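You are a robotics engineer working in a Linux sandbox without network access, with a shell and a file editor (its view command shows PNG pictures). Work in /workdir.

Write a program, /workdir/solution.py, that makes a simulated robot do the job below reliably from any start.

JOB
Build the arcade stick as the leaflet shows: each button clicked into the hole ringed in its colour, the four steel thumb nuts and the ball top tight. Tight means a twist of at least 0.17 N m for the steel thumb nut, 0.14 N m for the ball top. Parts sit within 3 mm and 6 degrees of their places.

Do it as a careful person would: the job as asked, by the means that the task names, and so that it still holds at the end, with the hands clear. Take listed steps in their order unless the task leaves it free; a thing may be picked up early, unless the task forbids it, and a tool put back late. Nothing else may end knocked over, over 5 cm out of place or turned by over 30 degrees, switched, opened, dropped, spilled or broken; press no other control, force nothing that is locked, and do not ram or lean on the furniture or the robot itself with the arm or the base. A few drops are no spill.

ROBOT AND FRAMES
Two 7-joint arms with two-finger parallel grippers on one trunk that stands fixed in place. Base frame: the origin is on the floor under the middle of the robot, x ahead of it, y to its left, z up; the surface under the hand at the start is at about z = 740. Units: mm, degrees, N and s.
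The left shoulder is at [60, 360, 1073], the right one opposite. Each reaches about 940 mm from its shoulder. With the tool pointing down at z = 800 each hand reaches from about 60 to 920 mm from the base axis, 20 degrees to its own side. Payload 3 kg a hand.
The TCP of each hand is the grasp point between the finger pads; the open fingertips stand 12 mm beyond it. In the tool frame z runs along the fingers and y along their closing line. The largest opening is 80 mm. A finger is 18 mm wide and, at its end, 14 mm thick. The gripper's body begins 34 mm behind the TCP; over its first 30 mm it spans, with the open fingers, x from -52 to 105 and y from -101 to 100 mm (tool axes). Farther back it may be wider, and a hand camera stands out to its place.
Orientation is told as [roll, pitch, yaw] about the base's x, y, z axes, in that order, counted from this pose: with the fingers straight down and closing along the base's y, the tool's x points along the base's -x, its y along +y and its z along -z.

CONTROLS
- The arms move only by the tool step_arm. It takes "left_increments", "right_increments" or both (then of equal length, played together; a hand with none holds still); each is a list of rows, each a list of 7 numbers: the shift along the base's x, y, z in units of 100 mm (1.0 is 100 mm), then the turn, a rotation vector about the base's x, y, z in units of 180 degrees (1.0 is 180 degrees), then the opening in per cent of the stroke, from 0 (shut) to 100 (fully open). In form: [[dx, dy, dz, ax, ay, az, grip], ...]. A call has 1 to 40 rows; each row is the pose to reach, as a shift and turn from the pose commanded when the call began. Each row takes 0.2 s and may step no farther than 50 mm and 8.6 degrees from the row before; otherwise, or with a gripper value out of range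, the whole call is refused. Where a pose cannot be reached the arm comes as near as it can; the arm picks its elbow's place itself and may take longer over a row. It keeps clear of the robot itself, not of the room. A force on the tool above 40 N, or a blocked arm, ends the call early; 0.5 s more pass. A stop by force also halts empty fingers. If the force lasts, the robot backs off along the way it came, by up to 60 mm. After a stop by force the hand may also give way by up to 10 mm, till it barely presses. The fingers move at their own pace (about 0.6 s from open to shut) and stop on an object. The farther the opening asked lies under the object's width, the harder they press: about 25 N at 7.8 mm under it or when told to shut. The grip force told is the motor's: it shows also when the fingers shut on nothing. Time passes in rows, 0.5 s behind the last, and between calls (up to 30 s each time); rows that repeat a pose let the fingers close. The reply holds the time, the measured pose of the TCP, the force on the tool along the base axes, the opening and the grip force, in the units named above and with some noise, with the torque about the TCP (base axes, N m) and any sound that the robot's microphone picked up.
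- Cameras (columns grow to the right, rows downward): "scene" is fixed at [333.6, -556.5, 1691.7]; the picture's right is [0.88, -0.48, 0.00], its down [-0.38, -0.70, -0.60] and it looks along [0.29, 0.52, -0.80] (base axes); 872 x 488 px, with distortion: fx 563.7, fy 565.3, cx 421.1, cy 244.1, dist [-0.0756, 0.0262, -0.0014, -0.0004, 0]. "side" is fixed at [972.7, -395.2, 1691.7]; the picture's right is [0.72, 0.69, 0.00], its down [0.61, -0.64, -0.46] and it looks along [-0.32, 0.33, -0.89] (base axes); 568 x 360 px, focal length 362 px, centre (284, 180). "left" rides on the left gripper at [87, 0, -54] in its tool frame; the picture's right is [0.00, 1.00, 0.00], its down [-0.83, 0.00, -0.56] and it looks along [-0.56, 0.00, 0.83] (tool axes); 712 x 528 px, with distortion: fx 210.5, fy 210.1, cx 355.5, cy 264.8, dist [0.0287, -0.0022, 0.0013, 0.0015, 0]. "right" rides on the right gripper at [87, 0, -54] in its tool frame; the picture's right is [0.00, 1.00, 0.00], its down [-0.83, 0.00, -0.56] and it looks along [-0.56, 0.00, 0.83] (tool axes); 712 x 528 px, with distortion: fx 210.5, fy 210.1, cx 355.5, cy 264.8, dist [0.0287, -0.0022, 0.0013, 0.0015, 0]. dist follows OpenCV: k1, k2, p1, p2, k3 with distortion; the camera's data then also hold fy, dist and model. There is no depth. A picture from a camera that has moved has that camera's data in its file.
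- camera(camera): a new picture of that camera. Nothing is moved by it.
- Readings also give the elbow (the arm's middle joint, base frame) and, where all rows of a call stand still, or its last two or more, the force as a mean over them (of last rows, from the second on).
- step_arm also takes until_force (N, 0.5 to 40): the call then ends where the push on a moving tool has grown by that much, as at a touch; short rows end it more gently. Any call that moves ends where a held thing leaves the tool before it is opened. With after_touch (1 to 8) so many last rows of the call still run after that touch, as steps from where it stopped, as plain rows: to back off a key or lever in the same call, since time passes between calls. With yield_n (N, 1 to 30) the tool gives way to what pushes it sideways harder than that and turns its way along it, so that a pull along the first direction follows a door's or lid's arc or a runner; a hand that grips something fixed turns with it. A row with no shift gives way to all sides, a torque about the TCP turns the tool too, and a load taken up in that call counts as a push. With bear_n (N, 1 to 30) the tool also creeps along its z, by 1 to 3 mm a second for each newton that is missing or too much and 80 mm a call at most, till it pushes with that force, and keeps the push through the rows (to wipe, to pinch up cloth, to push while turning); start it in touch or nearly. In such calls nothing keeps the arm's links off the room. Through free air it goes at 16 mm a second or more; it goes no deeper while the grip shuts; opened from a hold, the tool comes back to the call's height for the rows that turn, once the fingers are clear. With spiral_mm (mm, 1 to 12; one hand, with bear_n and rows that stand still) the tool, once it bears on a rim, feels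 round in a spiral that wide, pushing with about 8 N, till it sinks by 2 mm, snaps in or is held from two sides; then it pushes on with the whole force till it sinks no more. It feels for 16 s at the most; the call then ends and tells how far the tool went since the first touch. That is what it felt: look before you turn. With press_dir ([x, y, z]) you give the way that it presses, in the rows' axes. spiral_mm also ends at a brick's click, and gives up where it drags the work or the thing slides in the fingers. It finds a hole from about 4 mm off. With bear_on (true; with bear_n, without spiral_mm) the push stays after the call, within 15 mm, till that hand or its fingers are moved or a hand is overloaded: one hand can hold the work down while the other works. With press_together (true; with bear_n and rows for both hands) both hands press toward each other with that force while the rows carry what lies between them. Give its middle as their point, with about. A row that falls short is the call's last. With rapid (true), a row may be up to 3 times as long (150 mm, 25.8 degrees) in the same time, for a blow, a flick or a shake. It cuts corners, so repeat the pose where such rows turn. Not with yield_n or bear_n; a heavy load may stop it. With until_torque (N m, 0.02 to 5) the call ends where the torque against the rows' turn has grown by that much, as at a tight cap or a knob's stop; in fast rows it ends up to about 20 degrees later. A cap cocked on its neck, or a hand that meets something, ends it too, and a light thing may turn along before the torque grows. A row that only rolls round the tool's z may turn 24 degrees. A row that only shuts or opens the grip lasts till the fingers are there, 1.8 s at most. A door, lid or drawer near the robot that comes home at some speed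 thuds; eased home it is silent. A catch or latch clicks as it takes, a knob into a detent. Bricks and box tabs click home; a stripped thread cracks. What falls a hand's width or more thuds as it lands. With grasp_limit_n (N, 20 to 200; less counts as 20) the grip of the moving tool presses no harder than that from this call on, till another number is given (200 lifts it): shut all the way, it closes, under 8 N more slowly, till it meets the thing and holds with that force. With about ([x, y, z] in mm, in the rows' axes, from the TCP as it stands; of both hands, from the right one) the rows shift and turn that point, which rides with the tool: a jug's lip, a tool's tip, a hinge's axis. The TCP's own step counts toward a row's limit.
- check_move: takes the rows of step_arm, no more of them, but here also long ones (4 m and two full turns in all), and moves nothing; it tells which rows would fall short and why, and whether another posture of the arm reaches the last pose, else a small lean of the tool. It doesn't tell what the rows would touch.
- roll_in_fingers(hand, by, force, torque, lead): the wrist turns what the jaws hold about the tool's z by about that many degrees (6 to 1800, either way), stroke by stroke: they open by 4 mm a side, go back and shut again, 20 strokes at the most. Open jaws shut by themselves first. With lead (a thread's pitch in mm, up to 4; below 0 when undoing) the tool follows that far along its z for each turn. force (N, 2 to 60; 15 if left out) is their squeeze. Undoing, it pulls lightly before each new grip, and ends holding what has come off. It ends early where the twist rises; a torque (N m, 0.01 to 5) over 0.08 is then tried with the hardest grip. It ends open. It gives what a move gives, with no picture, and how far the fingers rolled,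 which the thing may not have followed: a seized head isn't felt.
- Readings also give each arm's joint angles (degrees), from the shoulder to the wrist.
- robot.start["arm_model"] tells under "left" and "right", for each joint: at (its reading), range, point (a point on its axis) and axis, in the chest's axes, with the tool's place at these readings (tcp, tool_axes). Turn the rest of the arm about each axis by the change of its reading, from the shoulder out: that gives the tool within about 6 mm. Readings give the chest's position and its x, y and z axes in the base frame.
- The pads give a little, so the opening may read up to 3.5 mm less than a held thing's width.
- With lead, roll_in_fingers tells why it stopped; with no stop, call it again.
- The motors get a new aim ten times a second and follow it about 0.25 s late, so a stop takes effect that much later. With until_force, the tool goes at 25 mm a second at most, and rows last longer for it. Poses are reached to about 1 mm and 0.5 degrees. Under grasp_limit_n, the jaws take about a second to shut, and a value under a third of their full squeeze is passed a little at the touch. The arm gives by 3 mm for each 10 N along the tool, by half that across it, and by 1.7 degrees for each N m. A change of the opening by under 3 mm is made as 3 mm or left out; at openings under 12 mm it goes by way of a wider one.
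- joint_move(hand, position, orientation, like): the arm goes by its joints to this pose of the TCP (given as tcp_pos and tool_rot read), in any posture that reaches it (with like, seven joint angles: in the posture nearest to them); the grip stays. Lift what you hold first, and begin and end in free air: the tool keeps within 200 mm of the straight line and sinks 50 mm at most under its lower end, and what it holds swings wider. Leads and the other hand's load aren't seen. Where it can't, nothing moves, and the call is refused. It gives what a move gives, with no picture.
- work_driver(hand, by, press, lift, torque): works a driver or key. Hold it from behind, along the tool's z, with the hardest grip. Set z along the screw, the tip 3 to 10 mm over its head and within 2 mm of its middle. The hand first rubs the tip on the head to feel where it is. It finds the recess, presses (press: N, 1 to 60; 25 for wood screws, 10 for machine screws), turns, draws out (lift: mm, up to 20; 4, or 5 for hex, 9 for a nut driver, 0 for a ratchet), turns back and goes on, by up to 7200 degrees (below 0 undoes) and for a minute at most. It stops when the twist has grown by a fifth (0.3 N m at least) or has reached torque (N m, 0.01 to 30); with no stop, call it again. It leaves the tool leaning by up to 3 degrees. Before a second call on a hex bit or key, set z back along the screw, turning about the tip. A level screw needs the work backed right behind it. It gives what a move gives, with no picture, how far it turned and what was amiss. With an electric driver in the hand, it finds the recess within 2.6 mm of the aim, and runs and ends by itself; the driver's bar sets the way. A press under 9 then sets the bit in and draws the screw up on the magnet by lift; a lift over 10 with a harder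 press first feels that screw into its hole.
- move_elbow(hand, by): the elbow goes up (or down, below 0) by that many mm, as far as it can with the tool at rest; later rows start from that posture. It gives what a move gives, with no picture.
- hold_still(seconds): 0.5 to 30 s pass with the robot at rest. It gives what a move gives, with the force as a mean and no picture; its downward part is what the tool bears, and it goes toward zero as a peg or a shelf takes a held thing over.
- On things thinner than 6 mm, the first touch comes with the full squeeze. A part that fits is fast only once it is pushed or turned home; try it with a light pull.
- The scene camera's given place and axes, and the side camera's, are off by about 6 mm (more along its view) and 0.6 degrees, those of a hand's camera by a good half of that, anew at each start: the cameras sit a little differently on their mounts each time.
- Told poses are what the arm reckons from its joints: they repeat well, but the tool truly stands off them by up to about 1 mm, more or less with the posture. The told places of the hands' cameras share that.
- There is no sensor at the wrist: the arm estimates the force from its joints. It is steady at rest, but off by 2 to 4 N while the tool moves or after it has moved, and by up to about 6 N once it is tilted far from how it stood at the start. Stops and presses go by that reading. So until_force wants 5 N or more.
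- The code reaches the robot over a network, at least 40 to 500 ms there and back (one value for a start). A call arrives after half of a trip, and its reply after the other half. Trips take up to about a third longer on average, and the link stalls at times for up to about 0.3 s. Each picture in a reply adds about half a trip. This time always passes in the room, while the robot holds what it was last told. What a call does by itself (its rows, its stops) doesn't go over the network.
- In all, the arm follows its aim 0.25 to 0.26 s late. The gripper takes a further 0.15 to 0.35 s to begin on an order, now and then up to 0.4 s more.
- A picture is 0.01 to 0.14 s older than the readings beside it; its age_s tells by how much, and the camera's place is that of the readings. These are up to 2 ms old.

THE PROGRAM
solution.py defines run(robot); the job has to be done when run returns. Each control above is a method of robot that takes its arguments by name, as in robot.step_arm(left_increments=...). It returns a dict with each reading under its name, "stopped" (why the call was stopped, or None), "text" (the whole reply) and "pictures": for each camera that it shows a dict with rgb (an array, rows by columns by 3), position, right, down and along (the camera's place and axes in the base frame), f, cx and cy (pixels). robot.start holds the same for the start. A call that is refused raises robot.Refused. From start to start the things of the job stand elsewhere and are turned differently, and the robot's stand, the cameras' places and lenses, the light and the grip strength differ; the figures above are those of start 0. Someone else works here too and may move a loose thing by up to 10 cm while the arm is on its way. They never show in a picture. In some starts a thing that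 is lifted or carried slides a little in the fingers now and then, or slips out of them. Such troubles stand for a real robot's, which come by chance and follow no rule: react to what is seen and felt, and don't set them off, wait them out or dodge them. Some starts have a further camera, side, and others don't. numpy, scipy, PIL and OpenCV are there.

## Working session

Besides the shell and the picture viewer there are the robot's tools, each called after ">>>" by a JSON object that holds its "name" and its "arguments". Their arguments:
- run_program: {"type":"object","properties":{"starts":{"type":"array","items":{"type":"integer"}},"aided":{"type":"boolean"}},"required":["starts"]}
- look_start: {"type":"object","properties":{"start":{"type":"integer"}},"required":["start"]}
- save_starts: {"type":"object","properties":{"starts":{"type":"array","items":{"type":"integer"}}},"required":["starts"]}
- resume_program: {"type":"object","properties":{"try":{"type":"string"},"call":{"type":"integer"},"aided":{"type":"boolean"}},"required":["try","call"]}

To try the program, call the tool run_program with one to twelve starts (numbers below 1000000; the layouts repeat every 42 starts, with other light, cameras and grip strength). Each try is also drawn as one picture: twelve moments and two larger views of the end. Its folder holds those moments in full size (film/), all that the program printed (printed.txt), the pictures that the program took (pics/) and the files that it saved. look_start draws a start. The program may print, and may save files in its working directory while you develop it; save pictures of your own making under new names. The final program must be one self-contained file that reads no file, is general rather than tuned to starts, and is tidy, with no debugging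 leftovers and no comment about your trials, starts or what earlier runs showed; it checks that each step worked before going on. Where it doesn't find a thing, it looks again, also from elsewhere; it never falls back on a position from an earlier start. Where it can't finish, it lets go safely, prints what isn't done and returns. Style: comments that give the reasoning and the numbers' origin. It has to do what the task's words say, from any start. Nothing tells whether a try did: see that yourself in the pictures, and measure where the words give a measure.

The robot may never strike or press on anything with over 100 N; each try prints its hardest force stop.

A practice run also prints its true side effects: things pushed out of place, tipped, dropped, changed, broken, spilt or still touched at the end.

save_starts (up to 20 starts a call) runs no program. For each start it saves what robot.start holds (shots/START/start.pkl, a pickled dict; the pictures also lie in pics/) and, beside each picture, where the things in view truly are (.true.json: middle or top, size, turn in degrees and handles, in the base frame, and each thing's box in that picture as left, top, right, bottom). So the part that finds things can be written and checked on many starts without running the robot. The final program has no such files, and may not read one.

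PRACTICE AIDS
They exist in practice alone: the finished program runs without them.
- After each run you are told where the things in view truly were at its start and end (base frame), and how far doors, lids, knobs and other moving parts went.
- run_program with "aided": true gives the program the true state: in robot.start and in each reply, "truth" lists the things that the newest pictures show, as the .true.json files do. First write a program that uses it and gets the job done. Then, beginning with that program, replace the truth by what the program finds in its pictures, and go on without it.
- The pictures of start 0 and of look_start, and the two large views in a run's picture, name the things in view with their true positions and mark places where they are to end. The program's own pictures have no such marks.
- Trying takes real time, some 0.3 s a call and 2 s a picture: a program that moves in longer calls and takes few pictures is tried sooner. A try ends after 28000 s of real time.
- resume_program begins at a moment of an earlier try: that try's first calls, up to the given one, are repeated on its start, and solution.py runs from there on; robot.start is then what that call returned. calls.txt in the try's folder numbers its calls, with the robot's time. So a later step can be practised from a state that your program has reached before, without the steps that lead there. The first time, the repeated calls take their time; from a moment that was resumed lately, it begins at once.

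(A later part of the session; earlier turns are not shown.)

```bash
cd /workdir/dev; cat src/g_bench.py
```

```text
# ---------------------------------------------------------------- handling things on the bench

TRAVEL_Z = TABLE_Z + 150    # a carried lever clears the studs, and a carried sleeve the lever
SMALL_PARTS = 35            # none of them stands higher, wherever it has been moved
PEER_Z = TABLE_Z + 110      # the empty fingertips clear the lever's tip by 11 mm

# Where the hands look from, counted from the case: the small parts lie to its right. Each begins
# over bare table, which gives its camera the tint that all colours are judged against.
LOOKS = {"right": [(-220, -100), (-220, -370), (0, -370), (170, -330), (130, -110), (0, -20)],
         "left": [(-220, 130), (20, 290), (130, 130), (20, 20)]}
SWEEPS = [(-20, -60, 150, 90), (-70, 40, 150, 170), (0, 0, 170, 0)]     # later looks: shift, height and yaw


class Bench:
    """What stands where, and how to see, fetch and put down things without touching others."""

    def __init__(self, robot):
        self.robot = robot
        self.arms = [Arm(robot, "right"), Arm(robot, "left")]
        self.built = []         # the case, and the parts that are in it
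        self.fixtures = []      # leaflet, tray and the panel's rest
        self.loose = []
        self.shunned = []
        self.upset = False      # whether anything may have fallen
        self.bare = None        # the map of bare table
        self.turning_x = math.inf       # up to here a hand may turn freely before the leaflet
        self.at_work = None
        self.sweeps = itertools.cycle(SWEEPS)

    # ------------------------------------------------------------ getting about

    def park(self, arm):
        self.route(arm, upright(330, 560 * arm.side, TABLE_Z + 340) @ DOWN, 80)
        if arm.is_wound_up():
            arm.unwind()

    def hand_over_to(self, arm):
        """One arm works at a time; the other waits far out on its own side."""
        if self.at_work not in (None, arm):
            self.park(self.at_work)
        self.at_work = arm

    def travel(self, arm, pose, opening=None):
        self.hand_over_to(arm)
        self.route(arm, pose, opening)

    def detour(self, arm, start, goal):
        """Stops before the case that keep a load from being over it, where it could fall in, for longer than need be."""
        case, (first, last) = self.built[0].pose, (arm.aim_for(end) for end in (start, goal))
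        ends = carry(inverse(case), [first[:3], last[:3]])
        lane = [np.array([x, -110, ends[0, 2]]) for x in (-170, np.clip(ends[1, 0], -170, 170), 170)]

        def cost(stops):
            points = np.concatenate([np.linspace(*leg, 30) for leg in itertools.pairwise([ends[0], *stops, ends[1]])])
            return np.linalg.norm(np.diff(points, axis=0), axis=1) @ (1 + 4 * np.all(np.abs(points[1:, :2]) < (150, 88), axis=1))

        stops = min((stops for count in range(3) for stops in itertools.permutations(lane, count)), key=cost)
        gone = np.cumsum(np.linalg.norm(np.diff([ends[0], *stops, ends[1]], axis=0), axis=1))
        return [tool_pose([*carry(case, stop), *(first + (last - first) * far / gone[-1])[3:]]) for stop, far in zip(stops, gone)]

    def way(self, arm, start, goal, laden=False):
        """Up, back from the leaflet and from the end of the reach, across, out and down."""
        ends = [at_height(end, max(end[2, 3], TRAVEL_Z)) for end in (start, goal)]
        reach = REACH - (14 if max(tilt_of(end @ DOWN) for end in ends) < 3 else 110)
        inner = [arm.drawn_in(shift(min(0, self.turning_x - end[0, 3]), 0, 0) @ end, reach) for end in ends]
        inner[1:1] = [arm.drawn_in(stop, reach) for stop in self.detour(arm, *inner)] if laden else []
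        return [arm.drawn_in(ends[0], REACH), *inner, arm.drawn_in(ends[1], REACH), goal]

    def free_height(self, arm, tool, obstacles):
        """How high the TCP has to be to travel here. A load is kept low, so that it can't fall far."""
        if arm.held is None:
            return TRAVEL_Z
        load = carry(tool @ arm.held.pose, arm.held.shape.cloud)
        low, high = load.min(0), load.max(0)
        under = np.all((obstacles > low - 15)[:, :2] & (obstacles < high + 15)[:, :2], axis=1)
        z = tool[2, 3] - low[2] + obstacles[under, 2].max(initial=TABLE_Z + SMALL_PARTS) + 10
        while z < TRAVEL_Z and room(at_height(tool, z), arm.held_width + 2, obstacles) < 8:
            z += 8
        return min(z, TRAVEL_Z)

    def route(self, arm, pose, opening):
        obstacles = skyline(self.others(None)) if arm.held else None
        climb = min(25, self.free_height(arm, arm.pose, obstacles) - arm.aim[2])
        if climb > 1:       # gently out from between things, with the fingers as they are
            arm.move(raised(arm.pose, climb), pace=8)
        arm.lift_elbow()
        way = self.way(arm, arm.pose, pose, arm.held is not None)
        if arm.held:
            tools = [at_height(arm.pose, TRAVEL_Z)]
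            tools += map(tool_pose, arm.rows_to(way[:-1], 24, arm.aim_for(tools[0])))
            heights = maximum_filter1d([self.free_height(arm, tool, obstacles) for tool in tools], 3)
            way = [*map(at_height, tools, heights), pose]
        arm.move(*way, opening=opening, pace=25 if arm.held else 40, rest=1)

    def peer(self, arm, tool, z, opening=None):
        """A picture from as nearly over a tool's pose as there is room: the camera rides 87 mm before the TCP."""
        obstacles, way = skyline(self.fixtures), unit(tool[:2, 0])
        for back in (87, 65, 45, 0):
            pose = at_height(shift(*-back * way, 0) @ tool, z)
            if arm.held:
                pose = at_height(pose, max(z, self.free_height(arm, pose, skyline(self.others(None)))))
            if back == 0 or (arm.overreach(pose) < 0 and room(pose, 80, obstacles) > 8):
                self.travel(arm, arm.drawn_in(pose, REACH), opening)
                return arm.look()

    # ------------------------------------------------------------ finding things

    def look_from(self, arm, x, y, height, yaw, opening=79):
        pose = arm.drawn_in(upright(max(x, 370), y, TABLE_Z + height, yaw) @ DOWN, REACH - 14)
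        twist = arm.twist(pose)
        self.travel(arm, pose @ turn(0, 0, twist - np.clip(twist, -135, 135)), opening)
        return arm.look()

    def find_case(self):
        views = []
        for y in (-80, 120, -280):
            views += [self.look_from(self.arms[0], x, y, 190, 0) for x in (420, 580)]
            found = find_parts(views, [CASE])
            if found:
                return found[0]
        raise Trouble("no case is to be seen")

    def survey(self):
        """The first look round: finds the case, trues up both cameras on it and maps the bench."""
        for arm in self.arms:
            self.park(arm)
        case, views = self.find_case(), []
        x, y = case.pose[:2, 3]
        for arm in self.arms:
            openings = itertools.cycle((12, 46, 79))    # the pads tell most when seen at several openings
            level = [self.look_from(arm, x + dx, y + dy, 180, 0, next(openings)) for dx, dy in LOOKS[arm.name]]
            turned = [self.look_from(arm, x + dx, y + dy * arm.side, 140, yaw * arm.side, next(openings))
                      for dx, dy, yaw in ((-30, 40, 50), (-30, 40, -80), (70, 90, -165))]   # the last is over the tray
            arm.mount = calibrate(turned + level, case.pose)
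            views += turned + level
        self.built = [examine(CASE, case.pose, views)]
        plan = Plan(views)
        leaflet = find_leaflet(plan, self.built[0])
        if leaflet is None:
            raise Trouble("the leaflet is not to be seen, so the room behind the case is unknown")
        self.fixtures, self.bare = [leaflet], plan.share((TABLE,), [0]) > 0.5
        self.turning_x = carry(leaflet.pose, [-150, 0, 0])[0] - 45
        self.take_stock(views)
        if self.missing():
            self.search()

    def take_stock(self, views):
        """Forgets the loose parts that these views show to be gone, and adds those that they show."""
        for part in list(self.loose):
            screens, near = self.screens(part), [view for view in views if gap(view.camera, part.pose) < 180]
            if best_views(near, part, screens) and examine(part.kind, part.pose, near, 3, screens).score < GOOD_SCORE / 2:
                self.loose.remove(part)
        for part in find_parts(views, self.missing() + [TRAY] * (not self.known(TRAY)), self.others(None), self.upset):
            (self.fixtures if part.kind is TRAY else self.loose).append(part)

    def missing(self):
        return [kind for kind in KINDS if kind is not TRAY and kind.count > sum(part.kind is kind for part in self.others(None))]

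    def seek(self, arm, x, y):
        """Looks from three sides at a place where something may have fallen, and farther if it isn't there."""
        self.upset = True
        self.take_stock([self.look_from(arm, min(x, self.turning_x), y, 140, yaw * arm.side) for yaw in (60, -45, -150)])
        if self.missing():
            self.search()

    def search(self):
        """Looks over the whole bench anew, from other places and sides each time."""
        (x, y), (dx, dy, height, yaw) = self.built[0].pose[:2, 3], next(self.sweeps)
        self.take_stock([self.look_from(arm, x + u + dx, y + v - dy * arm.side, height, -yaw * arm.side)
                         for arm in self.arms for u, v in LOOKS[arm.name]])

    def stock(self, kind):
        for sweeps_left in range(len(SWEEPS), -1, -1):
            parts = [part for part in self.loose if part.kind is kind]
            if parts:
                return parts
            if sweeps_left:
                self.search()
                self.upset = True
        raise Missing(f"no loose {kind.name} is to be seen")

    def others(self, part):
        return [other for other in self.built + self.fixtures + self.loose if other is not part]

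    def screens(self, part):
        """The things near a part that may hide some of it."""
        return [other for other in self.others(part) if other.kind not in (TRAY, LEAFLET, PANEL_REST)
                and gap(other.pose, part.pose) < 70 + (other.kind.size[0] + part.kind.size[0]) / 2]

    def follow(self, part, views, reach):
        """Brings a loose part's pose up to date from close pictures. Gives whether it is about where it was."""
        seen = examine(part.kind, part.pose, views, reach, self.screens(part))
        if seen.score < 0.3:
            self.loose.remove(part)
            self.loose += find_parts(views, [part.kind], self.others(None))
            return False
        moved, part.pose = carry(inverse(part.pose) @ seen.pose, part.shape.cloud) - part.shape.cloud, seen.pose
        return np.linalg.norm(moved, axis=1).max() < 6

    # ------------------------------------------------------------ picking up and putting down

    def best_grasp(self, parts, targets=None, ignored=()):
        """The cheapest grasp that gets one of these parts to one of the targets, or with none to a free spot."""
        errands = []
        for part in parts:
            others = [other for other in self.others(part) if other not in ignored]
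            planner = Planner(self.arms, part, others, self.shunned, self.way_out(part))
            found = (planner.errands(planner.grips(), targets) if targets
                     else planner.errands(planner.pinches(), self.free_places(part)))
            errands += [(grasp, planner) for grasp in found]
        errands.sort(key=lambda pair: pair[0].cost + 0.3 * (pair[0].arm is not self.at_work))
        for count, grasp in enumerate(grasp for grasp, planner in errands if planner.has_way(grasp)):
            arm, end = grasp.arm, raised(grasp.target @ grasp.hold, 4)
            self.hand_over_to(arm)
            if count == 2 or arm.is_wound_up():     # the posture that the arm is in may be what hinders it
                self.park(arm)
            if arm.can_follow(self.way(arm, arm.pose, grasp.tool) + self.way(arm, grasp.tool, end, True)):
                return grasp
        return None

    def free_places(self, part):
        """The roomiest piece of bare table before the case, where both arms reach, at twelve yaws."""
        obstacles, (x, y) = skyline(self.others(part))[::3, :2], self.built[0].pose[:2, 3]
        spots = grid(x + span(-230, -150, 20), span(-200, 200, 20))
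        margin = cv2.distanceTransform(self.bare.astype(np.uint8), cv2.DIST_L2, 3) * CELL
        cells = np.round((spots - [MAP_X[0], MAP_Y[0]]) / CELL).astype(int)
        free = np.minimum(margin[tuple(cells.T)] + 30, [np.linalg.norm(obstacles - spot, axis=1).min() for spot in spots])
        spot = spots[np.argmax(np.minimum(free, 120) - 0.1 * np.abs(spots[:, 1]))]
        return [upright(*spot, TABLE_Z, yaw) for yaw in range(0, 360, 30)]

    def known(self, kind):
        return next((part for part in self.others(None) if part.kind is kind), None)

    def way_out(self, part):
        """The level shift that draws the board clear of the washer, which a straight lift might fling off."""
        tray, washer = self.known(TRAY), self.known(WASHER)
        if part.kind is not BOARD or not (tray or washer):
            return np.eye(4)
        peg = (washer.pose[:3, 3] if washer else carry(tray.pose, WASHER_PEG))[:2]
        cloud, way = carry(part.pose, part.shape.cloud)[:, :2], unit(part.pose[:2, 3] - peg)
        return next(shift(*far * way, 0) for far in itertools.count(0, 6)
                    if np.linalg.norm(cloud + far * way - peg, axis=1).min() > 21)

    def next_grasp(self, kind, targets):
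        """A grasp that mounts a part; else one that sets it aside, or first what is in its way."""
        parts = self.stock(kind)
        # One that has toppled or lies on the case comes first: it might roll off, or be in the way.
        parts = [part for part in parts if tilt_of(part.pose) > 10 or self.built[0].covers(part.middle)] or parts
        grasp = self.best_grasp(parts, targets)
        for part in parts:
            grasp = grasp or self.best_grasp([part])
        if grasp is None:
            wish = self.best_grasp(parts[:1], ignored=self.loose)
            if wish:
                grasp = self.best_grasp([min((other for other in self.loose if other is not wish.part),
                                             key=lambda other: room(wish.tool, wish.opening, skyline([other])))])
        if grasp is None:
            self.loose = [part for part in self.loose if part not in parts]     # it may have been seen wrongly
            raise Trouble(f"there is no way to grasp the {kind.name}")
        return grasp

    def fetch(self, kind, targets):
        """Takes up a part so that it can be set in at one of the targets. Gives the grasp."""
        for _ in range(8):
            grasp = self.next_grasp(kind, targets)
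            if self.pick(grasp):
                if grasp.mounts:
                    return grasp
                self.put_down(grasp.arm, grasp.target @ grasp.hold, grasp.opening)
        raise Trouble(f"the {kind.name} can't be got into a good grip")

    def pick(self, grasp):
        """Gives False, with the hand empty, where the part isn't as the grasp was planned for."""
        arm, part, planned = grasp.arm, grasp.part, grasp.tool
        steep = tilt_of(planned @ DOWN) > 25      # leaning so far, the camera would look past the part
        views = [self.peer(arm, upright(*planned[:3, 3], yaw_of(planned @ DOWN)) @ DOWN if steep else planned, PEER_Z, grasp.opening)]
        if not self.follow(part, views, 8):
            return False
        # The second picture, from just over the part, crosses the first and so fixes its height too.
        standoff = shift(0, 0, -grasp.standoff)
        over = shift(*grasp.tool[:3, 3] - planned[:3, 3]) @ planned @ standoff
        arm.move(arm.drawn_in(at_height(over, max(PEER_Z, over[2, 3])), REACH), over, pace=20, rest=2)
        views.append(arm.look())
        if not self.follow(part, views, 2):
            return False
        # A pinch keeps the slant that was checked for room; a grip has to match the part's.
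        tool = grasp.tool if grasp.mounts else shift(*grasp.tool[:3, 3] - planned[:3, 3]) @ planned
        width = self.clasp(grasp, tool)
        self.loose.remove(part)
        view = arm.look()
        arm.held, arm.held_width = Part(part.kind, inverse(view.tool) @ part.pose), width
        if grasp.mounts:
            arm.held.pose[1, 3] = inverse(grasp.hold)[1, 3]     # the fingers have drawn it to their middle
            self.fit_held(arm, view, (1, 0.4, 0.1, 0.1, 0.1, 2 if part.kind.size[1] else 0), 6 if part.kind is PANEL else 3)
        if gap(self.way_out(part), np.eye(4)) > 0:
            arm.move(raised(self.way_out(part) @ arm.pose, 1), pace=3)
        return True

    def clasp(self, grasp, tool):
        """Goes the last stretch along the fingers and shuts them. Gives their width."""
        arm, name = grasp.arm, grasp.part.kind.name
        self.shunned.append(tool)
        arm.settle(tool @ shift(0, 0, -grasp.standoff))
        if arm.touch(tool, pace=2) > 3:
            raise Trouble(f"the fingers met something on their way down to the {name}")
        width = arm.grip(0)
        if abs(width - grasp.width) > (2 if grasp.mounts else 3.5):
            raise Trouble(f"the fingers read {width:.1f} mm on the {name}")
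        self.shunned.pop()
        return width

    def fit_held(self, arm, view, spread, reach=3):
        held = arm.held
        held.pose, held.score = fit(held.shape, held.pose, [view.from_tool()], spread, reach)

    def let_go(self, arm, opening):
        part, arm.held = Part(arm.held.kind, arm.told() @ arm.held.pose), None
        arm.move(at_height(arm.pose, arm.told()[2, 3] + 0.5), opening=opening, rest=3)
        return part

    def put_down(self, arm, tool, opening, foot=TABLE_Z):
        self.travel(arm, raised(tool, 45))
        arm.move(raised(tool, 16), pace=8)
        arm.touch(raised(tool, -8))
        part = self.let_go(arm, opening)
        if tilt_of(part.pose) < 15:
            self.loose.append(Part(part.kind, upright(*part.pose[:2, 3], foot, yaw_of(part.pose))))
        else:
            self.seek(arm, *part.middle[:2])

    def unload(self, arm):
        """Empties the hand without harm: the panel goes back on its rest, anything else to a free spot."""
        rest = self.known(PANEL_REST)
        if arm.held is None:
            arm.grip(min(80, max(arm.opening, float(arm.read("grip_width")) + 8)))
        elif arm.held.kind is PANEL and rest:
            self.fixtures.remove(rest)
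            self.put_down(arm, rest.pose @ inverse(arm.held.pose), arm.held_width + 10, rest.pose[2, 3])
        else:
            hold, opening = inverse(arm.held.pose), round(arm.held_width + 10)
            lie, _ = best_lie(arm.held.shape, hold, opening)
            tools = [place @ lie @ hold for place in self.free_places(arm.held)]
            self.put_down(arm, min(tools, key=lambda tool: abs(arm.twist(tool))), opening)
```

```bash
cd /workdir/dev; cat src/h_job.py
```

```text
# ---------------------------------------------------------------- the job

PANEL_Z = RIM_Z + PANEL_TOP
LEVER_Z = 6.0
TIP_Z = LEVER_Z + SHAFT_TOP
HOVER = 20.0        # from this high a held part doesn't hide its place from the camera
STROKE = 13 * 23    # degrees, in rows of 23: what the wrist can turn with some range to spare

# Where to try next when a part lands on an edge: the middle, then two rings round it.
FEELING = [(0.0, 0.0)] + [(radius * math.cos(angle), radius * math.sin(angle)) for radius, count in ((0.8, 6), (1.6, 10))
                          for angle in np.arange(count) * 2 * math.pi / count]


@dataclasses.dataclass(eq=False)
class Seat:
    """A part's place, in the case's frame."""
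    kind: Kind
    place: tuple
    entry: float            # height over the seat at which the part may first touch something
    halt: float = 0.0       # height at which lowering ends: on a thread or on catches, or to let the part fall
    yaws: tuple = ANY_YAW   # the turns that are as good
    twist: float = 0.0      # what it is screwed down with
    squeeze: float = 200.0  # the grip's limit for that, at which the fingers slip before the thread suffers


class Job(Bench):
    def __init__(self, robot):
        super().__init__(robot)
        self.rings = {}
        self.doubts = []        # what was done, but could not be checked

    def locate(self, view, arm):
        """Fits the case, or the panel once that covers it, and moves all that is built with it."""
        base = next((part for part in self.built if part.kind is PANEL), self.built[0])
        screens = [part for part in self.built if part.kind not in (CASE, PANEL)]
        if arm.held:
            screens.append(Part(arm.held.kind, view.tool @ arm.held.pose))
        pose = slide(base.shape, base.pose, [view], 6, screens)
        pose, found = fit(base.shape, pose, [view], (2, 2, 1, 0, 0, 1), 4, screens)
        if found < 0.5:
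            raise Trouble(f"the {base.kind.name} is not where it was")
        moved = upright(*pose[:3, 3], yaw_of(pose)) @ inverse(base.pose)
        for part in self.built:
            part.pose = moved @ part.pose

    def seat_pose(self, seat, yaw):
        pose = self.built[0].pose @ upright(*seat.place, yaw)
        if seat.place[:2] == LEVER_HOLE and seat.kind is not LEVER:
            pose[:2, 3] = self.known(LEVER).pose[:2, 3]
        return pose

    def locate_shaft(self, view, arm):
        """The lever has some play in the case, so its shaft is sighted by itself."""
        lever = self.known(LEVER)
        screens = [part for part in self.built if part.kind not in (CASE, LEVER)]
        screens.append(Part(arm.held.kind, view.tool @ arm.held.pose))
        lever.pose, _ = fit(lever.shape, lever.pose, [view], (1.5, 1.5, 0, 0, 0, 0), 3, screens)

    def mount(self, seat):
        """Fetches a part, sets it in at its seat and checks that it is there."""
        fall = seat.halt if seat.kind is WASHER else 0
        grasp = self.fetch(seat.kind, [raised(self.seat_pose(seat, yaw), fall) for yaw in seat.yaws])
        arm, yaw = grasp.arm, yaw_of(inverse(self.built[0].pose) @ grasp.target)
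        if seat.kind is PANEL:
            self.fixtures.append(Part(PANEL_REST, grasp.part.pose))
        if seat.twist:      # begin with the wrist wound back as far as it goes
            yaw += YAW_PLAY - 2 - arm.twist(grasp.target @ grasp.hold)

        def home():
            return self.seat_pose(seat, yaw) @ inverse(arm.held.pose)

        on_shaft = seat.kind in (SLEEVE, WASHER, BALL)
        if seat.kind is not PANEL:      # the panel hides the case, which was located just before
            view = self.peer(arm, home(), PEER_Z - 15)
            self.check_held(arm, view)
            self.locate(view, arm)
            if on_shaft:
                self.locate_shaft(view, arm)
        self.travel(arm, raised(home(), seat.entry + HOVER))
        view = arm.look()
        self.check_held(arm, view)
        if on_shaft:
            self.locate_shaft(view, arm)
        arm.heard = ""
        if seat.twist:
            self.start_thread(arm, seat, home())
            self.screw(arm, seat)
        else:
            self.lower(arm, seat, home())
            if seat.kind.name.endswith("button"):
                self.click(arm, home())
            self.let_go(arm, grasp.opening)
        self.built.append(Part(seat.kind, self.seat_pose(seat, yaw)))
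        self.check_seated(arm)

    def check_held(self, arm, view):
        """Measures how far the held part has slid down; a thin plate may also tip between the pads."""
        held, flat = arm.held, arm.held.kind in (PANEL, BOARD, WASHER)
        spread, reach = ((0.3, 0.2, 2, 2, 2, 0.5), 6) if flat else ((0.05, 0.05, 1, 0, 0, 0), 2.5)
        tries = [fit(held.shape, shift(*-slid * view.tool[2, :3]) @ held.pose, [view.from_tool()], spread, reach)
                 for slid in np.arange(0, 9, 1.5)]
        pose, score = max(tries, key=lambda pair: pair[1] - 0.03 * np.linalg.norm((pair[0] - held.pose)[:3, 3]))
        if score < 0.35:
            raise Trouble(f"the {held.kind.name} has shifted in the fingers")
        held.pose, held.score = pose, score

    def lower(self, arm, seat, home):
        """Lets the held part down to where it halts, and feels round where it lands on an edge."""
        height, enough = seat.entry + 2, seat.halt + min(5, (seat.entry - seat.halt) / 2)
        end = seat.halt - (0 if seat.kind is WASHER else 4)
        for x, y in FEELING:
            tool = home @ shift(x, y, 0)
            arm.move(at_height(arm.pose, home[2, 3] + height + 2), pace=8)
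            arm.settle(raised(tool, height + 2))
            height = end + arm.touch(raised(tool, end), pace=1 if height - end < 16 else 2)
            if height < enough:
                return
        raise Trouble(f"the {seat.kind.name} does not go in")

    def click(self, arm, home):
        """Pushes a button home. Its catches take at about 10 N, so the touch before may have done it."""
        for force in (18, 28):
            arm.play([(aim, 0) for aim in arm.rows_to([at_height(arm.pose, home[2, 3] - 12)], 1.5)], until_force=force)
            if "snap" in arm.heard:
                return
        raise Trouble("no click was heard")

    def start_thread(self, arm, seat, home):
        """Sets the held part on its thread under a light push, which is 2.5 mm of the arm's give, and
        stirs it in a small circle. The chamfers draw it in from some 3 mm off."""
        pushed = raised(home, seat.halt - 2.5)
        arm.move(raised(home, seat.entry + 4), pace=8)
        arm.settle(raised(home, seat.entry + 1.5))
        aims = arm.rows_to([pushed, *(pushed @ shift(x, y, 0) for x, y in FEELING[1:7]), pushed], 1)
        if arm.play([(aim, 0) for aim in aims + aims[-1:] * 2]):        # the jolt as it takes may stop the arm
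            arm.play([(aim, 0) for aim in arm.rows_to([at_height(arm.pose, pushed[2, 3])], 1)])

    def screw(self, arm, seat):
        """Turns the part about its own axis, stroke by stroke, till the fingers slip on it."""
        start, hold, wide = arm.told() @ arm.held.pose, inverse(arm.held.pose), arm.held_width + 10
        first, arm.held = arm.aim_for(arm.told()), None
        strokes = math.ceil((seat.halt / PITCH + 0.5) * 360 / STROKE)

        def swing(end, stroke, opening, pause=None):
            """Rolls to an angle of the stroke, and follows the thread but for its last millimetre, which keeps
            the fingertips off the panel. First it may stand for 3 rows with another opening."""
            begin, depth = (first - arm.aim)[[5, 2]]
            way = np.linspace((begin, depth), (end, min(stroke * STROKE / 360 * PITCH, seat.halt - 1)),
                              math.ceil(abs(end - begin) / 23.01) + 1)
            aims = [arm.aim_for(raised(start @ turn(0, 0, -angle), -down) @ hold) for angle, down in way]
            arm.play(([(aims[0], pause)] * 3 if pause else [(aims[0], opening)]) + [(aim, opening) for aim in aims[1:]])

        def take_anew(stroke):
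            swing(0, stroke, wide, wide)
            if abs(arm.grip(0, grasp_limit_n=seat.squeeze) - arm.held_width) > 2.5:
                raise Trouble(f"the {seat.kind.name} has come off its thread")

        for stroke in range(strokes):
            swing(STROKE, stroke + 1, 0)
            take_anew(stroke + 1)
        for _ in range(3):
            # Fingers that shut while they turn bite harder than sliding ones: a weak grip needs that.
            if seat.kind is NUT and arm.read("finger_force") < 33:
                for blow in range(9):
                    swing((blow % 3 + 1) * STROKE / 3, strokes, 0, wide - 4)
                    if blow % 3 == 2:
                        take_anew(strokes)
            if arm.feels_twist(seat.twist):
                return
            take_anew(strokes)
            swing(STROKE, strokes, 0)
            take_anew(strokes)
        self.doubts.append(f"a {seat.kind.name} is screwed down, but its twist could not be felt")
        arm.grip(wide)

    def shows_seated(self, view, part):
        """Whether a part's edges are seen within 3 mm and 6 degrees of its place."""
        screens = [other for other in self.built if other is not part]
        pose, found = fit(part.shape, part.pose, [view], (2, 2, 0.3, 0, 0, 3 if part.kind.size[1] else 0), 5, screens)
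        say('seated', part.kind.name, round(found, 2), (pose - part.pose)[:3, 3], round(yaw_of(inverse(part.pose) @ pose), 1))
        return found > 0.3 and gap(pose, part.pose) < 3 and abs(yaw_of(inverse(part.pose) @ pose)) < 6

    def check_seated(self, arm):
        """Looks at the part that was just set in. If it isn't seen there, it may have fallen off."""
        part, tool = self.built[-1], arm.pose
        for height in (10, 35):
            view = self.peer(arm, tool, PEER_Z + height)
            self.locate(view, arm)
            if self.shows_seated(view, part):
                return
        self.built.remove(part)
        self.seek(arm, *part.pose[:2, 3])
        if part.kind not in self.missing():
            raise Trouble(f"the {part.kind.name} has not stayed in its place")
        self.built.append(part)
        self.doubts.append(f"a {part.kind.name} was felt to go in, but is not clearly seen in its place")

    def read_rings(self):
        """Which colour rings which big hole; the kit has two buttons of each."""
        arm, panel = self.at_work, self.known(PANEL)
        view = self.look_from(arm, *carry(panel.pose, [40, 0, 0])[:2] + [60, 0], 130, 0)
        self.locate(view, arm)
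        seen = [view.colours_at(carry(panel.pose, circle(x, y, PANEL_TOP, 16.5)[0])) for x, y in BIG_HOLES]
        colours = 2 * list(BUTTONS)
        _, picks = linear_sum_assignment([[-np.mean(ring == colour) for colour in colours] for ring in seen])
        self.rings = {hole: BUTTONS[colours[pick]] for hole, pick in zip(BIG_HOLES, picks)}

    def recover(self):
        """Empties the hand, and finds again what has fallen or was moved."""
        arm, place = self.at_work, self.at_work.told()[:2, 3]
        self.unload(arm)
        self.seek(arm, *place)

    def insist(self, seat):
        """Mounts a part; after a trouble it tidies up and tries again."""
        for attempt in range(6):
            try:
                if attempt:
                    self.recover()
                return self.mount(seat)
            except Missing:
                raise
            except Trouble as trouble:
                print(f"{seat.kind.name}: {trouble}")
        raise Trouble(f"the {seat.kind.name} could not be set in")

    def build(self):
        self.survey()
        self.insist(Seat(BOARD, (45, -5, 14), 6, yaws=(0,)))
        self.insist(Seat(LEVER, (*LEVER_HOLE, LEVER_Z), 10, yaws=(0, 90, 180, 270)))
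        self.insist(Seat(PANEL, (0, 0, RIM_Z), STUD_TOP - RIM_Z, yaws=(0,)))
        self.read_rings()
        for stud in STUDS:
            self.insist(Seat(NUT, (*stud, PANEL_Z), STUD_TOP - PANEL_Z, 6.1, twist=0.18))
        for hole in BIG_HOLES + SMALL_HOLES:
            self.insist(Seat(self.rings.get(hole, SMALL_BUTTON), (*hole, PANEL_Z - 22.6), 22, 2))
        self.insist(Seat(SLEEVE, (*LEVER_HOLE, 43.6), TIP_Z - 43.6))
        self.insist(Seat(WASHER, (*LEVER_HOLE, PANEL_Z), TIP_Z - PANEL_Z, 4))
        self.insist(Seat(BALL, (*LEVER_HOLE, TIP_Z - 8), 8, 6.5, twist=0.16, squeeze=25))


    def withdraw(self):
        """Ends with empty hands, out of the way."""
        for step in (self.unload, self.park) if self.at_work else ():
            try:
                step(self.at_work)
            except Trouble as trouble:
                print(f"While withdrawing: {trouble}")

    def undone(self):
        counts = {kind: kind.count - sum(part.kind is kind for part in self.built) for kind in KINDS if kind not in (CASE, TRAY)}
        return [f"{count} x {kind.name}" for kind, count in counts.items() if count]


def run(robot):
    job = Job(robot)
    try:
        job.build()
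    except Trouble as trouble:
        print(f"Stopped: {trouble}.")
    job.withdraw()
    for doubt in job.doubts:
        print(f"Not sure: {doubt}.")
    print(f"Not done, still to be set in: {', '.join(job.undone())}." if job.undone() else "The arcade stick is built.")
```

```bash
cd /workdir/dev; cat src/d_find.py
```

```text
# ---------------------------------------------------------------- finding things

CELL = 2.0
MAP_X, MAP_Y = np.arange(200, 1080, CELL), np.arange(-660, 660, CELL)


class Plan:
    """What the views show of level slices over the table, cell by cell."""

    def __init__(self, views):
        self.views, self.slices = views, {}

    def slice(self, height):
        """The colour that each view sees at each cell; beyond 62 degrees from plumb it sees too poorly."""
        if height not in self.slices:
            layers = np.full((len(self.views), len(MAP_X), len(MAP_Y)), UNSEEN, np.uint8)
            cells = grid(MAP_X, MAP_Y, [TABLE_Z + height])
            for layer, view in zip(layers, self.views):
                near = np.linalg.norm(cells[:, :2] - view.eye[:2], axis=1) < 1.9 * (view.eye[2] - TABLE_Z - height)
                layer.ravel()[near] = view.colours_at(cells[near])
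            self.slices[height] = layers
        return self.slices[height]

    def share(self, colours, heights):
        """Per cell, the share of sightings with one of these colours; a body fills all its heights."""
        shares = []
        for height in heights:
            layers = self.slice(height)
            shares.append(np.isin(layers, colours).sum(0) / np.maximum((layers != UNSEEN).sum(0), 1))
        return np.min(shares, axis=0).astype(np.float32)


def spots(share, ground, length, width, count, last_y):
    """The places and yaws at which a rectangle (with no width: a disc) is filled in the map
    share, and has the map ground around it."""
    rim = float(np.clip(0.25 * length, 6, 14))
    half = int((math.hypot(length, width or 0) / 2 + 1.5 * rim) / CELL)
    x, y = np.meshgrid(*[np.arange(-half, half + 1) * CELL] * 2, indexing="ij")
    best, best_yaw = np.full(share.shape, -1, np.float32), np.zeros(share.shape, np.float32)
    for yaw in np.arange(0, 180, min(15.0, 900 / length)) if width else [0.0]:
        cos, sin = math.cos(math.radians(yaw)), math.sin(math.radians(yaw))
        beyond = (np.maximum(np.abs(x * cos + y * sin) - length / 2, np.abs(y * cos - x * sin) - width / 2)
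                  if width else np.hypot(x, y) - length / 2)
        inner, outer = beyond < 0, (beyond > CELL) & (beyond < rim)
        match = cv2.filter2D(share, -1, inner / inner.sum()) * (0.1 + cv2.filter2D(ground, -1, outer / outer.sum()))
        best_yaw[match > best] = yaw
        best = np.maximum(best, match)
    found, best[:, MAP_Y > last_y] = [], -1
    while len(found) < count and best.max() > 0.15:
        i, j = np.unravel_index(best.argmax(), best.shape)
        found.append((MAP_X[i], MAP_Y[j], float(best_yaw[i, j])))
        cv2.circle(best, (int(j), int(i)), int(0.6 * max(width or length, 22) / CELL), -1.0, -1)
    return found


def body_points(part):
    """Points whose hull is the part's coloured body."""
    length, width = part.kind.size
    if width:
        return carry(part.pose, grid([-length / 2, 0, length / 2], [-width / 2, 0, width / 2], part.kind.levels))
    return carry(part.pose, part.shape.cloud)


def best_views(views, part, others=()):
    """Up to three views that see the most of a part from nearest by."""
    points = body_points(part)
    points, ranked = points[::1 + len(points) // 40], []
    for view in views:
        seen = view.sees(points, others).mean()
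        if seen > 0.4:
            ranked.append(((np.linalg.norm(view.eye - part.pose[:3, 3]) + gap(view.camera, part.pose)) / seen, view))
    ranked.sort(key=lambda pair: pair[0])
    return [view for cost, view in ranked[:3] if cost < 2 * ranked[0][0]]


def filling(any_colour, main_colour):
    """How well a part's colours fill a patch, from their shares of it; the main one has to make up 40 %."""
    return np.minimum(any_colour, 2.5 * main_colour)


def colour_match(part, view, others):
    """How well the part's colour fills its outline in a view and ends there, from 0 to 1."""
    pixels = np.clip(view.project(body_points(part)), -2000, 2000)
    outside = np.ones(view.colours.shape, np.uint8)
    cv2.fillConvexPoly(outside, cv2.convexHull(np.round(16 * pixels).astype(np.int32)), 0, shift=4)
    away, depth = cv2.distanceTransform(outside, cv2.DIST_L2, 3), np.linalg.norm(part.pose[:3, 3] - view.eye)

    def colours_in(mask):
        rows, columns = (indices[::1 + mask.sum() // 1000] for indices in np.nonzero(mask))
        if others and len(rows):
            seen = view.sees(view.eye + depth * view.rays(np.stack([columns, rows], 1)), others)
            rows, columns = rows[seen], columns[seen]
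        return view.colours[rows, columns]

    body = colours_in((cv2.dilate(outside, np.ones((3, 3))) == 0) & (view.colours != UNSEEN))
    around = colours_in((away > 2) & (away < 5) & (view.colours != UNSEEN))
    if len(body) < 12 or len(around) < 12:
        return 0.0
    main = part.kind.colours[0]
    filled = filling(np.isin(body, part.kind.colours).mean(), np.mean(body == main))
    blends_in = any(other.kind in FLOORS and other.kind.colours[0] == main and other.covers(part.middle) for other in others)
    return float(filled * (0.75 if blends_in else 1 - 0.6 * np.mean(around == main)))


def board_merit(views):
    """A function that rates poses of the board by the blue on it and beside it. Seen from the
    front its two sockets are not blue; its back is blue all over."""
    face, rim = grid(span(-37, 37, 7), span(-15, 15, 7), [1.7]), rectangle(-42, 42, -20, 20, 1.7)[0]
    sockets = np.concatenate([grid(span(-18, 18, 6), [-12.5], [10.7]), grid([13, 19], [5, 13], [11.7])])
    bare = np.min([solid.distance(face) for solid in BOARD.shape.solids[1:]], axis=0) > 2
    points, beside = np.concatenate([face, rim, sockets]), np.full(len(rim), -1 / len(rim))
    front = np.concatenate([bare / bare.sum(), beside, np.full(len(sockets), -0.4 / len(sockets))])
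    back = np.concatenate([np.full(len(face), 1 / len(face)), beside, np.zeros(len(sockets))])
    maps = [cv2.GaussianBlur((view.colours == BLUE).astype(np.float32), (0, 0), 1.0) for view in views]

    def merit(turns, places):
        moved, total = points @ turns.transpose(0, 2, 1) + places[:, None], 0
        for view, blue in zip(views, maps):
            facing = np.sum((view.eye - places) * turns[:, :, 2], axis=1, keepdims=True) > 0
            total += np.sum(view.sample(view.project(moved), blue) * np.where(facing, front, back), axis=1)
        return total
    return merit


def board_pose(place, views, fallen):
    """On the tray's rails the board lies any way round and askew by up to 35 degrees; after a fall
    it may lie anyhow. From each first guess, a cloud of random poses is drawn in on its best."""
    merit, chance, found = board_merit(views), np.random.default_rng(0), []
    rolls, askew, loose = (range(0, 360, 60), 180, 2) if fallen else ([0], 35, 1)
    for yaw, roll in itertools.product(range(0, 360, 45), rolls):
        middle, spread = np.array([*place, yaw, 0, roll]), np.diag([12.0, 12, 5 * loose, 15, 13 * loose, 13 * loose]) ** 2
        for _ in range(12):
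            tries = chance.multivariate_normal(middle, spread, 400)
            tries[:, 4:] = np.clip(tries[:, 4:], [-askew, roll - askew], [askew, roll + askew])
            merits = merit(Rotation.from_euler("ZYX", tries[:, 3:], degrees=True).as_matrix(), tries[:, :3])
            best = tries[np.argsort(-merits)[:50]]
            middle, spread = best.mean(0), 1.3 * np.cov(best.T)
        found.append((merits.max(), *middle))
    _, x, y, z, yaw, pitch, roll = max(found)
    return upright(x, y, z, yaw) @ turn(0, pitch, 0) @ turn(roll, 0, 0)


def examine(kind, pose, views, reach=6.0, others=()):
    """Fits a kind of part near a pose, and scores how much it looks like one."""
    views = best_views(views, Part(kind, pose), others)
    if not views:
        return Part(kind, pose, 0.0)
    toppled = tilt_of(pose) > 10
    tilts = (toppled or kind in (BOARD, WASHER)) and len(views) > 1     # these two may lie askew on the tray
    spread = (reach, reach, 8, 15, 15) if tilts else (reach, reach, 0.5, 0.1, 0.1)
    spread += (8 if kind.size[1] or toppled else 0,)
    pose = slide(kind.shape, pose, views, reach, others)
    if kind.size[1] or tilts:
        pose, _ = fit(kind.shape, pose, views, spread, 14 if toppled and kind is LEVER else 8, others)
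    if kind is BOARD:       # its outline is the same after a half turn, its sockets are not
        both = np.array([pose, pose @ turn(0, 0, 180)])
        pose = both[board_merit(views)(both[:, :3, :3], both[:, :3, 3]).argmax()]
    part = Part(kind, fit(kind.shape, pose, views, spread, 3, others)[0])
    # The arm's own errors keep the views from agreeing to a pixel, so each is scored with some slack.
    edges = [fit(kind.shape, part.pose, [view], (0.7, 0.7, 0.7, 0.3, 0.3, 0.3), 2, others)[1] for view in views]
    colours = [colour_match(part, view, others) for view in views]
    part.score = float(np.median(edges) * np.median(colours))
    return part


def last_y(known):
    """Beyond the panel's place, to the case's left, stands other people's work with boards of its own."""
    return next((part.pose[1, 3] + 430 for part in known if part.kind is CASE), math.inf)


def board_guesses(plan, known, fallen):
    heights = (*BOARD.feet, 25, 35, 45) if fallen else BOARD.feet
    blue = np.max([plan.share((BLUE,), [height]) for height in heights], axis=0)
    for x, y, _ in spots(blue, np.ones_like(blue), 70, 0, 3 + fallen, last_y(known)):   # two may be the blue buttons
        place = x, y, TABLE_Z + (22 if fallen else 12)
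        views = best_views(plan.views, Part(BOARD, upright(*place)), [] if fallen else known)
        if views:
            yield board_pose(place, views, fallen)


def guesses(kind, plan, known):
    """Poses at which the plan has the colours and size of this kind of part, standing as it was laid out."""
    if kind is BOARD:
        yield from board_guesses(plan, known, False)
        return
    if kind is WASHER:      # on its peg it may hang at a slant, and half under the board
        for tray, yaw in itertools.product([part for part in known if part.kind is TRAY], range(0, 360, 90)):
            yield tray.pose @ upright(*WASHER_PEG, yaw) @ shift(0, 0, -4) @ turn(15, 0, 0)
    for foot in kind.feet:
        levels = [foot + level for level in kind.levels]
        nearby = cv2.blur(plan.share(kind.colours[:1], levels[-1:]), (int(kind.size[0] / 8),) * 2)
        share = np.minimum(plan.share(kind.colours, levels), 3 * nearby)
        ground = np.max([plan.share((TABLE, WOOD)[:1 if kind is TRAY else 2], [level]) for level in levels], axis=0)
        for x, y, yaw in spots(share, ground, *kind.size, kind.count + (2 if kind.size[1] else 8), last_y(known)):
            pose = upright(x, y, TABLE_Z + foot, yaw)
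            yield pose
            if kind in (CASE, PANEL, TRAY):
                yield pose @ turn(0, 0, 180)


def likely_tiles(kind, plan, known):
    """The tiles of 20 mm that show a kind's colour over their floor, with that floor's height."""
    @functools.cache
    def shows(height):
        shares = (cv2.blur(plan.share(colours, [height]), (4, 4)) for colours in (kind.colours, kind.colours[:1]))
        return cv2.dilate(filling(*shares), np.ones((10, 10)))

    near_table = cv2.blur(plan.share((TABLE, WOOD), [0]), (40, 40)) > 0.3
    for i, j in grid(np.arange(0, len(MAP_X), 10), np.arange(0, len(MAP_Y), 10)):
        x, y, floor = MAP_X[i], MAP_Y[j], floor_under(known, MAP_X[i], MAP_Y[j])
        heights = [2 * round((floor - TABLE_Z + level) / 2) for level in kind.levels]
        if (near_table[i, j] or floor > TABLE_Z) and y < last_y(known) and max(shows(z)[i, j] for z in heights) > 0.7:
            yield x, y, floor


def fallen_guesses(kind, plan, known):
    """Poses of a part that has fallen. On the panel a pale one hardly stands out by its colour, so
    each way that it can lie is slid over all likely tiles, and rated by its edges and its colour.
    The best are kept for each way and each floor."""
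    if kind is BOARD:
        return list(board_guesses(plan, known, True))
    lies = [kind.shape.laid(turn(0, 0, yaw) @ turn(tilt, 0, 0)) for tilt in kind.tilts
            for yaw in (range(0, 360, 24) if tilt % 180 else range(0, 90, 15) if kind.size[1] else [0])]
    shifts, tries = grid(span(-10, 10, 1.7), span(-10, 10, 1.7), [0.0]), collections.defaultdict(list)
    body = kind.shape.cloud[::1 + len(kind.shape.cloud) // 30]
    for place in likely_tiles(kind, plan, known):
        screens = [part for part in known if part.kind in (CASE, PANEL)]
        views = best_views(plan.views, Part(kind, shift(*place)), screens)
        for way, lie in enumerate(lies) if len(views) > 1 else []:      # one view alone is easily fooled
            pose = shift(*place) @ lie
            strengths = np.hstack([edge_strengths(kind.shape, pose, view, shifts, across=1.0) for view in views])
            seen = np.array([view.colours_at(carry(pose, body) + shifts[:, None]) for view in views])
            filled = filling(np.isin(seen, kind.colours).mean((0, 2)), np.mean(seen == kind.colours[0], axis=(0, 2)))
            merit = strengths.sum(1) / (strengths.shape[1] + 30) * filled ** 2
            part = Part(kind, shift(*shifts[merit.argmax()]) @ pose, merit.max())
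            if not any(coincide(part, other) for other in known):
                tries[way, place[2]].append(part)
    return [part.pose for found in tries.values() for part in sorted(found, key=lambda part: -part.score)[:1 + 20 // len(lies)]]


def is_sunk(part, known):
    """Whether it would reach into the table or the case's floor: the lever's box looks the same upside down."""
    floor = floor_under([other for other in known if other.kind is CASE], *part.middle[:2])
    return carry(part.pose, part.shape.cloud)[:, 2].min() < floor - 5


def turned_about(part, views, known, screens):
    """A part that has come to rest against something may lie at any slant and height. So from where
    its middle was found it is fitted in turns 22.5 degrees apart; gives the ones that fit best."""
    kind, views, fits = part.kind, best_views(views, part, screens), []
    for tilt, roll in itertools.product(span(0, 180, 22.5), span(0, 67.5, 22.5) if kind.size[1] else [0]):
        for yaw in np.linspace(0, 360, max(1, round(16 * math.sin(math.radians(tilt)))), endpoint=False):
            pose = upright(*part.middle, yaw) @ turn(tilt, 0, 0) @ turn(0, 0, roll) @ shift(*-kind.shape.cloud.mean(0))
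            if not is_sunk(Part(kind, shift(0, 0, 10) @ pose), known):
                pose = slide(kind.shape, pose, views, kind.size[0] / 8, screens)
                fits.append(fit(kind.shape, pose, views, (6, 6, 6, 15, 15, 15), kind.size[0] / 4, screens))
    return [pose for pose, _ in sorted(fits, key=lambda pair: -pair[1])[:10]] if len(views) > 1 else []


def overlaps(part, other):
    """Whether two findings claim the same place. As laid out only the tray carries things, and the
    board may cover the washer."""
    if TRAY in (part.kind, other.kind) or {part.kind, other.kind} == {BOARD, WASHER}:
        return False
    return part.covers(other.pose[:3, 3]) or other.covers(part.pose[:3, 3])


def coincide(part, other):
    """Fallen parts may lie on any others but not in them, and what is seen on the leaflet is only a picture."""
    if other.kind is LEAFLET:
        return other.covers(part.middle)
    if other.kind in (*FLOORS, PANEL_REST):
        return False
    nearest = np.linalg.norm(carry(other.pose, other.shape.cloud) - part.middle, axis=1).min()
    apart = (part.middle - other.middle)[:2 if part.kind.colours[0] == other.kind.colours[0] else 3]
    return nearest < 4 or np.linalg.norm(apart) < 15


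GOOD_SCORE = 0.4


def find_fallen(kind, plan, known, screens):
    """Findings of a part that may lie anyhow. Where the likeliest spots fit poorly, all slants are tried there."""
    def findings(poses, reach):
        parts = [examine(kind, pose, plan.views, reach, screens) for pose in poses]
        parts = [part for part in parts if not any(coincide(part, other) for other in known) and not is_sunk(part, known)]
        return sorted(parts, key=lambda part: -part.score)

    found = left = findings([*guesses(kind, plan, known), *fallen_guesses(kind, plan, known)], 4 + kind.size[0] / 25)
    for _ in range(2 if len(kind.tilts) > 1 else 0):
        if left and left[0].score > 0.2 and max(part.score for part in found) < 0.65:
            slanted = findings(turned_about(left[0], plan.views, known, screens), 1.2)
            found = found + [part for part in slanted if part.score > left[0].score + 0.04]    # more freedom fits better anyway
            left = [part for part in left if np.linalg.norm(part.middle - left[0].middle) > kind.size[0]]
    return found


def find_parts(views, kinds, known=(), fallen=False, least=GOOD_SCORE):
    """The best findings of these kinds, no more than the kit has, clear of the known parts."""
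    plan, parts, clash = Plan(views), list(known), coincide if fallen else overlaps
    for group in ([CASE], [PANEL], [TRAY, BOARD], KINDS[4:]):       # first those that hide others
        screens, findings = [part for part in parts if part.kind in (CASE, PANEL, BOARD)], []
        for kind in [kind for kind in group if kind in kinds]:
            if fallen and kind not in FLOORS:
                findings += find_fallen(kind, plan, parts, screens)
            else:
                poses = [pose for pose in guesses(kind, plan, parts) if not any(overlaps(Part(kind, pose), other) for other in parts)]
                findings += [examine(kind, pose, views, 4 + kind.size[0] / 25, screens) for pose in poses]
        for part in sorted(findings, key=lambda part: -part.score):
            room = sum(other.kind is part.kind for other in parts) < part.kind.count
            if room and part.score > least and not any(clash(part, other) for other in parts):
                parts.append(part)
    return parts[len(known):]


def find_leaflet(plan, case):
    """The leaflet faces the robot behind the case and leans back by 25 degrees. Its foot is the
    line with table before it and paper behind it."""
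    foot = np.roll(plan.share((TABLE,), [0]), 2, axis=0) * np.roll(plan.share((PALE,), [0]), -2, axis=0)
    foot = cv2.blur(foot, (int(LEAFLET.size[1] / CELL), 3))
    foot[:, np.abs(MAP_Y - case.pose[1, 3]) > 150] = foot[MAP_X < case.pose[0, 3] + 100] = 0
    i, j = np.unravel_index(foot.argmax(), foot.shape)
    if foot[i, j] < 0.25:
        return None
    pose = shift(MAP_X[i], MAP_Y[j], TABLE_Z) @ turn(0, -65, 0) @ shift(150, 0, 0)
    views = [view for view in plan.views if view.eye[0] > MAP_X[i] - 350]
    return Part(LEAFLET, fit(LEAFLET.shape, slide(LEAFLET.shape, pose, views, 15), views, (3, 3, 0, 0, 0, 0.1))[0])


def calibrate(views, case):
    """The true place of a hand's camera in the tool's frame; its told place is several mm off.

    It is fitted to the finger pads and to the case, which lies level and at one spot in all the
    views. The unknowns: the scene's shift and turn in the tool's frame, the case's shift and
    yaw, and for each view the arm's own error.
    """
    def pads(view):
        bare = view.from_tool()
        bare.fingers = Shape([])
        return pad_shape(view.opening), np.eye(4), bare

    # The fingers have several edges side by side, so all shifts are tried before any is refined.
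    shifts = grid(*[span(-12, 12, 1)] * 3)
    best = sum(edge_strengths(*pads(view), shifts, across=1.2).sum(1) for view in views).argmax()
    mount = shift(*-shifts[best]) @ inverse(views[0].tool) @ views[0].camera
    for view in views:
        view.mount_at(mount)
    near = [view for view in views if gap(view.camera, case) < 260]
    case = slide(CASE.shape, case, near, 16)
    spread = np.array([3, 3, 3, 0.4, 0.4, 0.4, 8, 8, 1, 2] + [0.3, 0.3, 0.3, 0.1, 0.1, 0.1] * len(near))
    moved = 0 * spread
    for reach in (6, 5, 4, 3, 2, 2, 1.5, 1.5):
        blocks = [np.insert(edge_rows(*pads(view), reach, 0), [6] * (len(spread) - 6), 0, axis=1) for view in views]
        for k, view in enumerate(near):
            rows = edge_rows(CASE.shape, inverse(view.tool) @ case, view.from_tool(), reach, 0)
            shifts, turns = rows[:, :3] @ view.tool[:3, :3].T, rows[:, 3:6] @ view.tool[:3, :3].T
            yaws = turns[:, 2] + shifts @ np.cross(UP, (view.tool - case)[:3, 3]) * math.pi / 180
            blocks.append(np.column_stack([rows[:, :6], shifts, yaws, np.kron(np.eye(len(near))[k], rows[:, :6]), rows[:, 6:]]))
        moved[10:] = 0
        step, _ = solve(np.vstack(blocks), spread, moved, reach)
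        mount, moved = inverse(nudged(np.eye(4), step[:6])) @ mount, moved + step
        case = nudged(case, np.insert(step[6:10], 3, [0, 0]))
        for view in views:
            view.mount_at(mount)
    return mount
```

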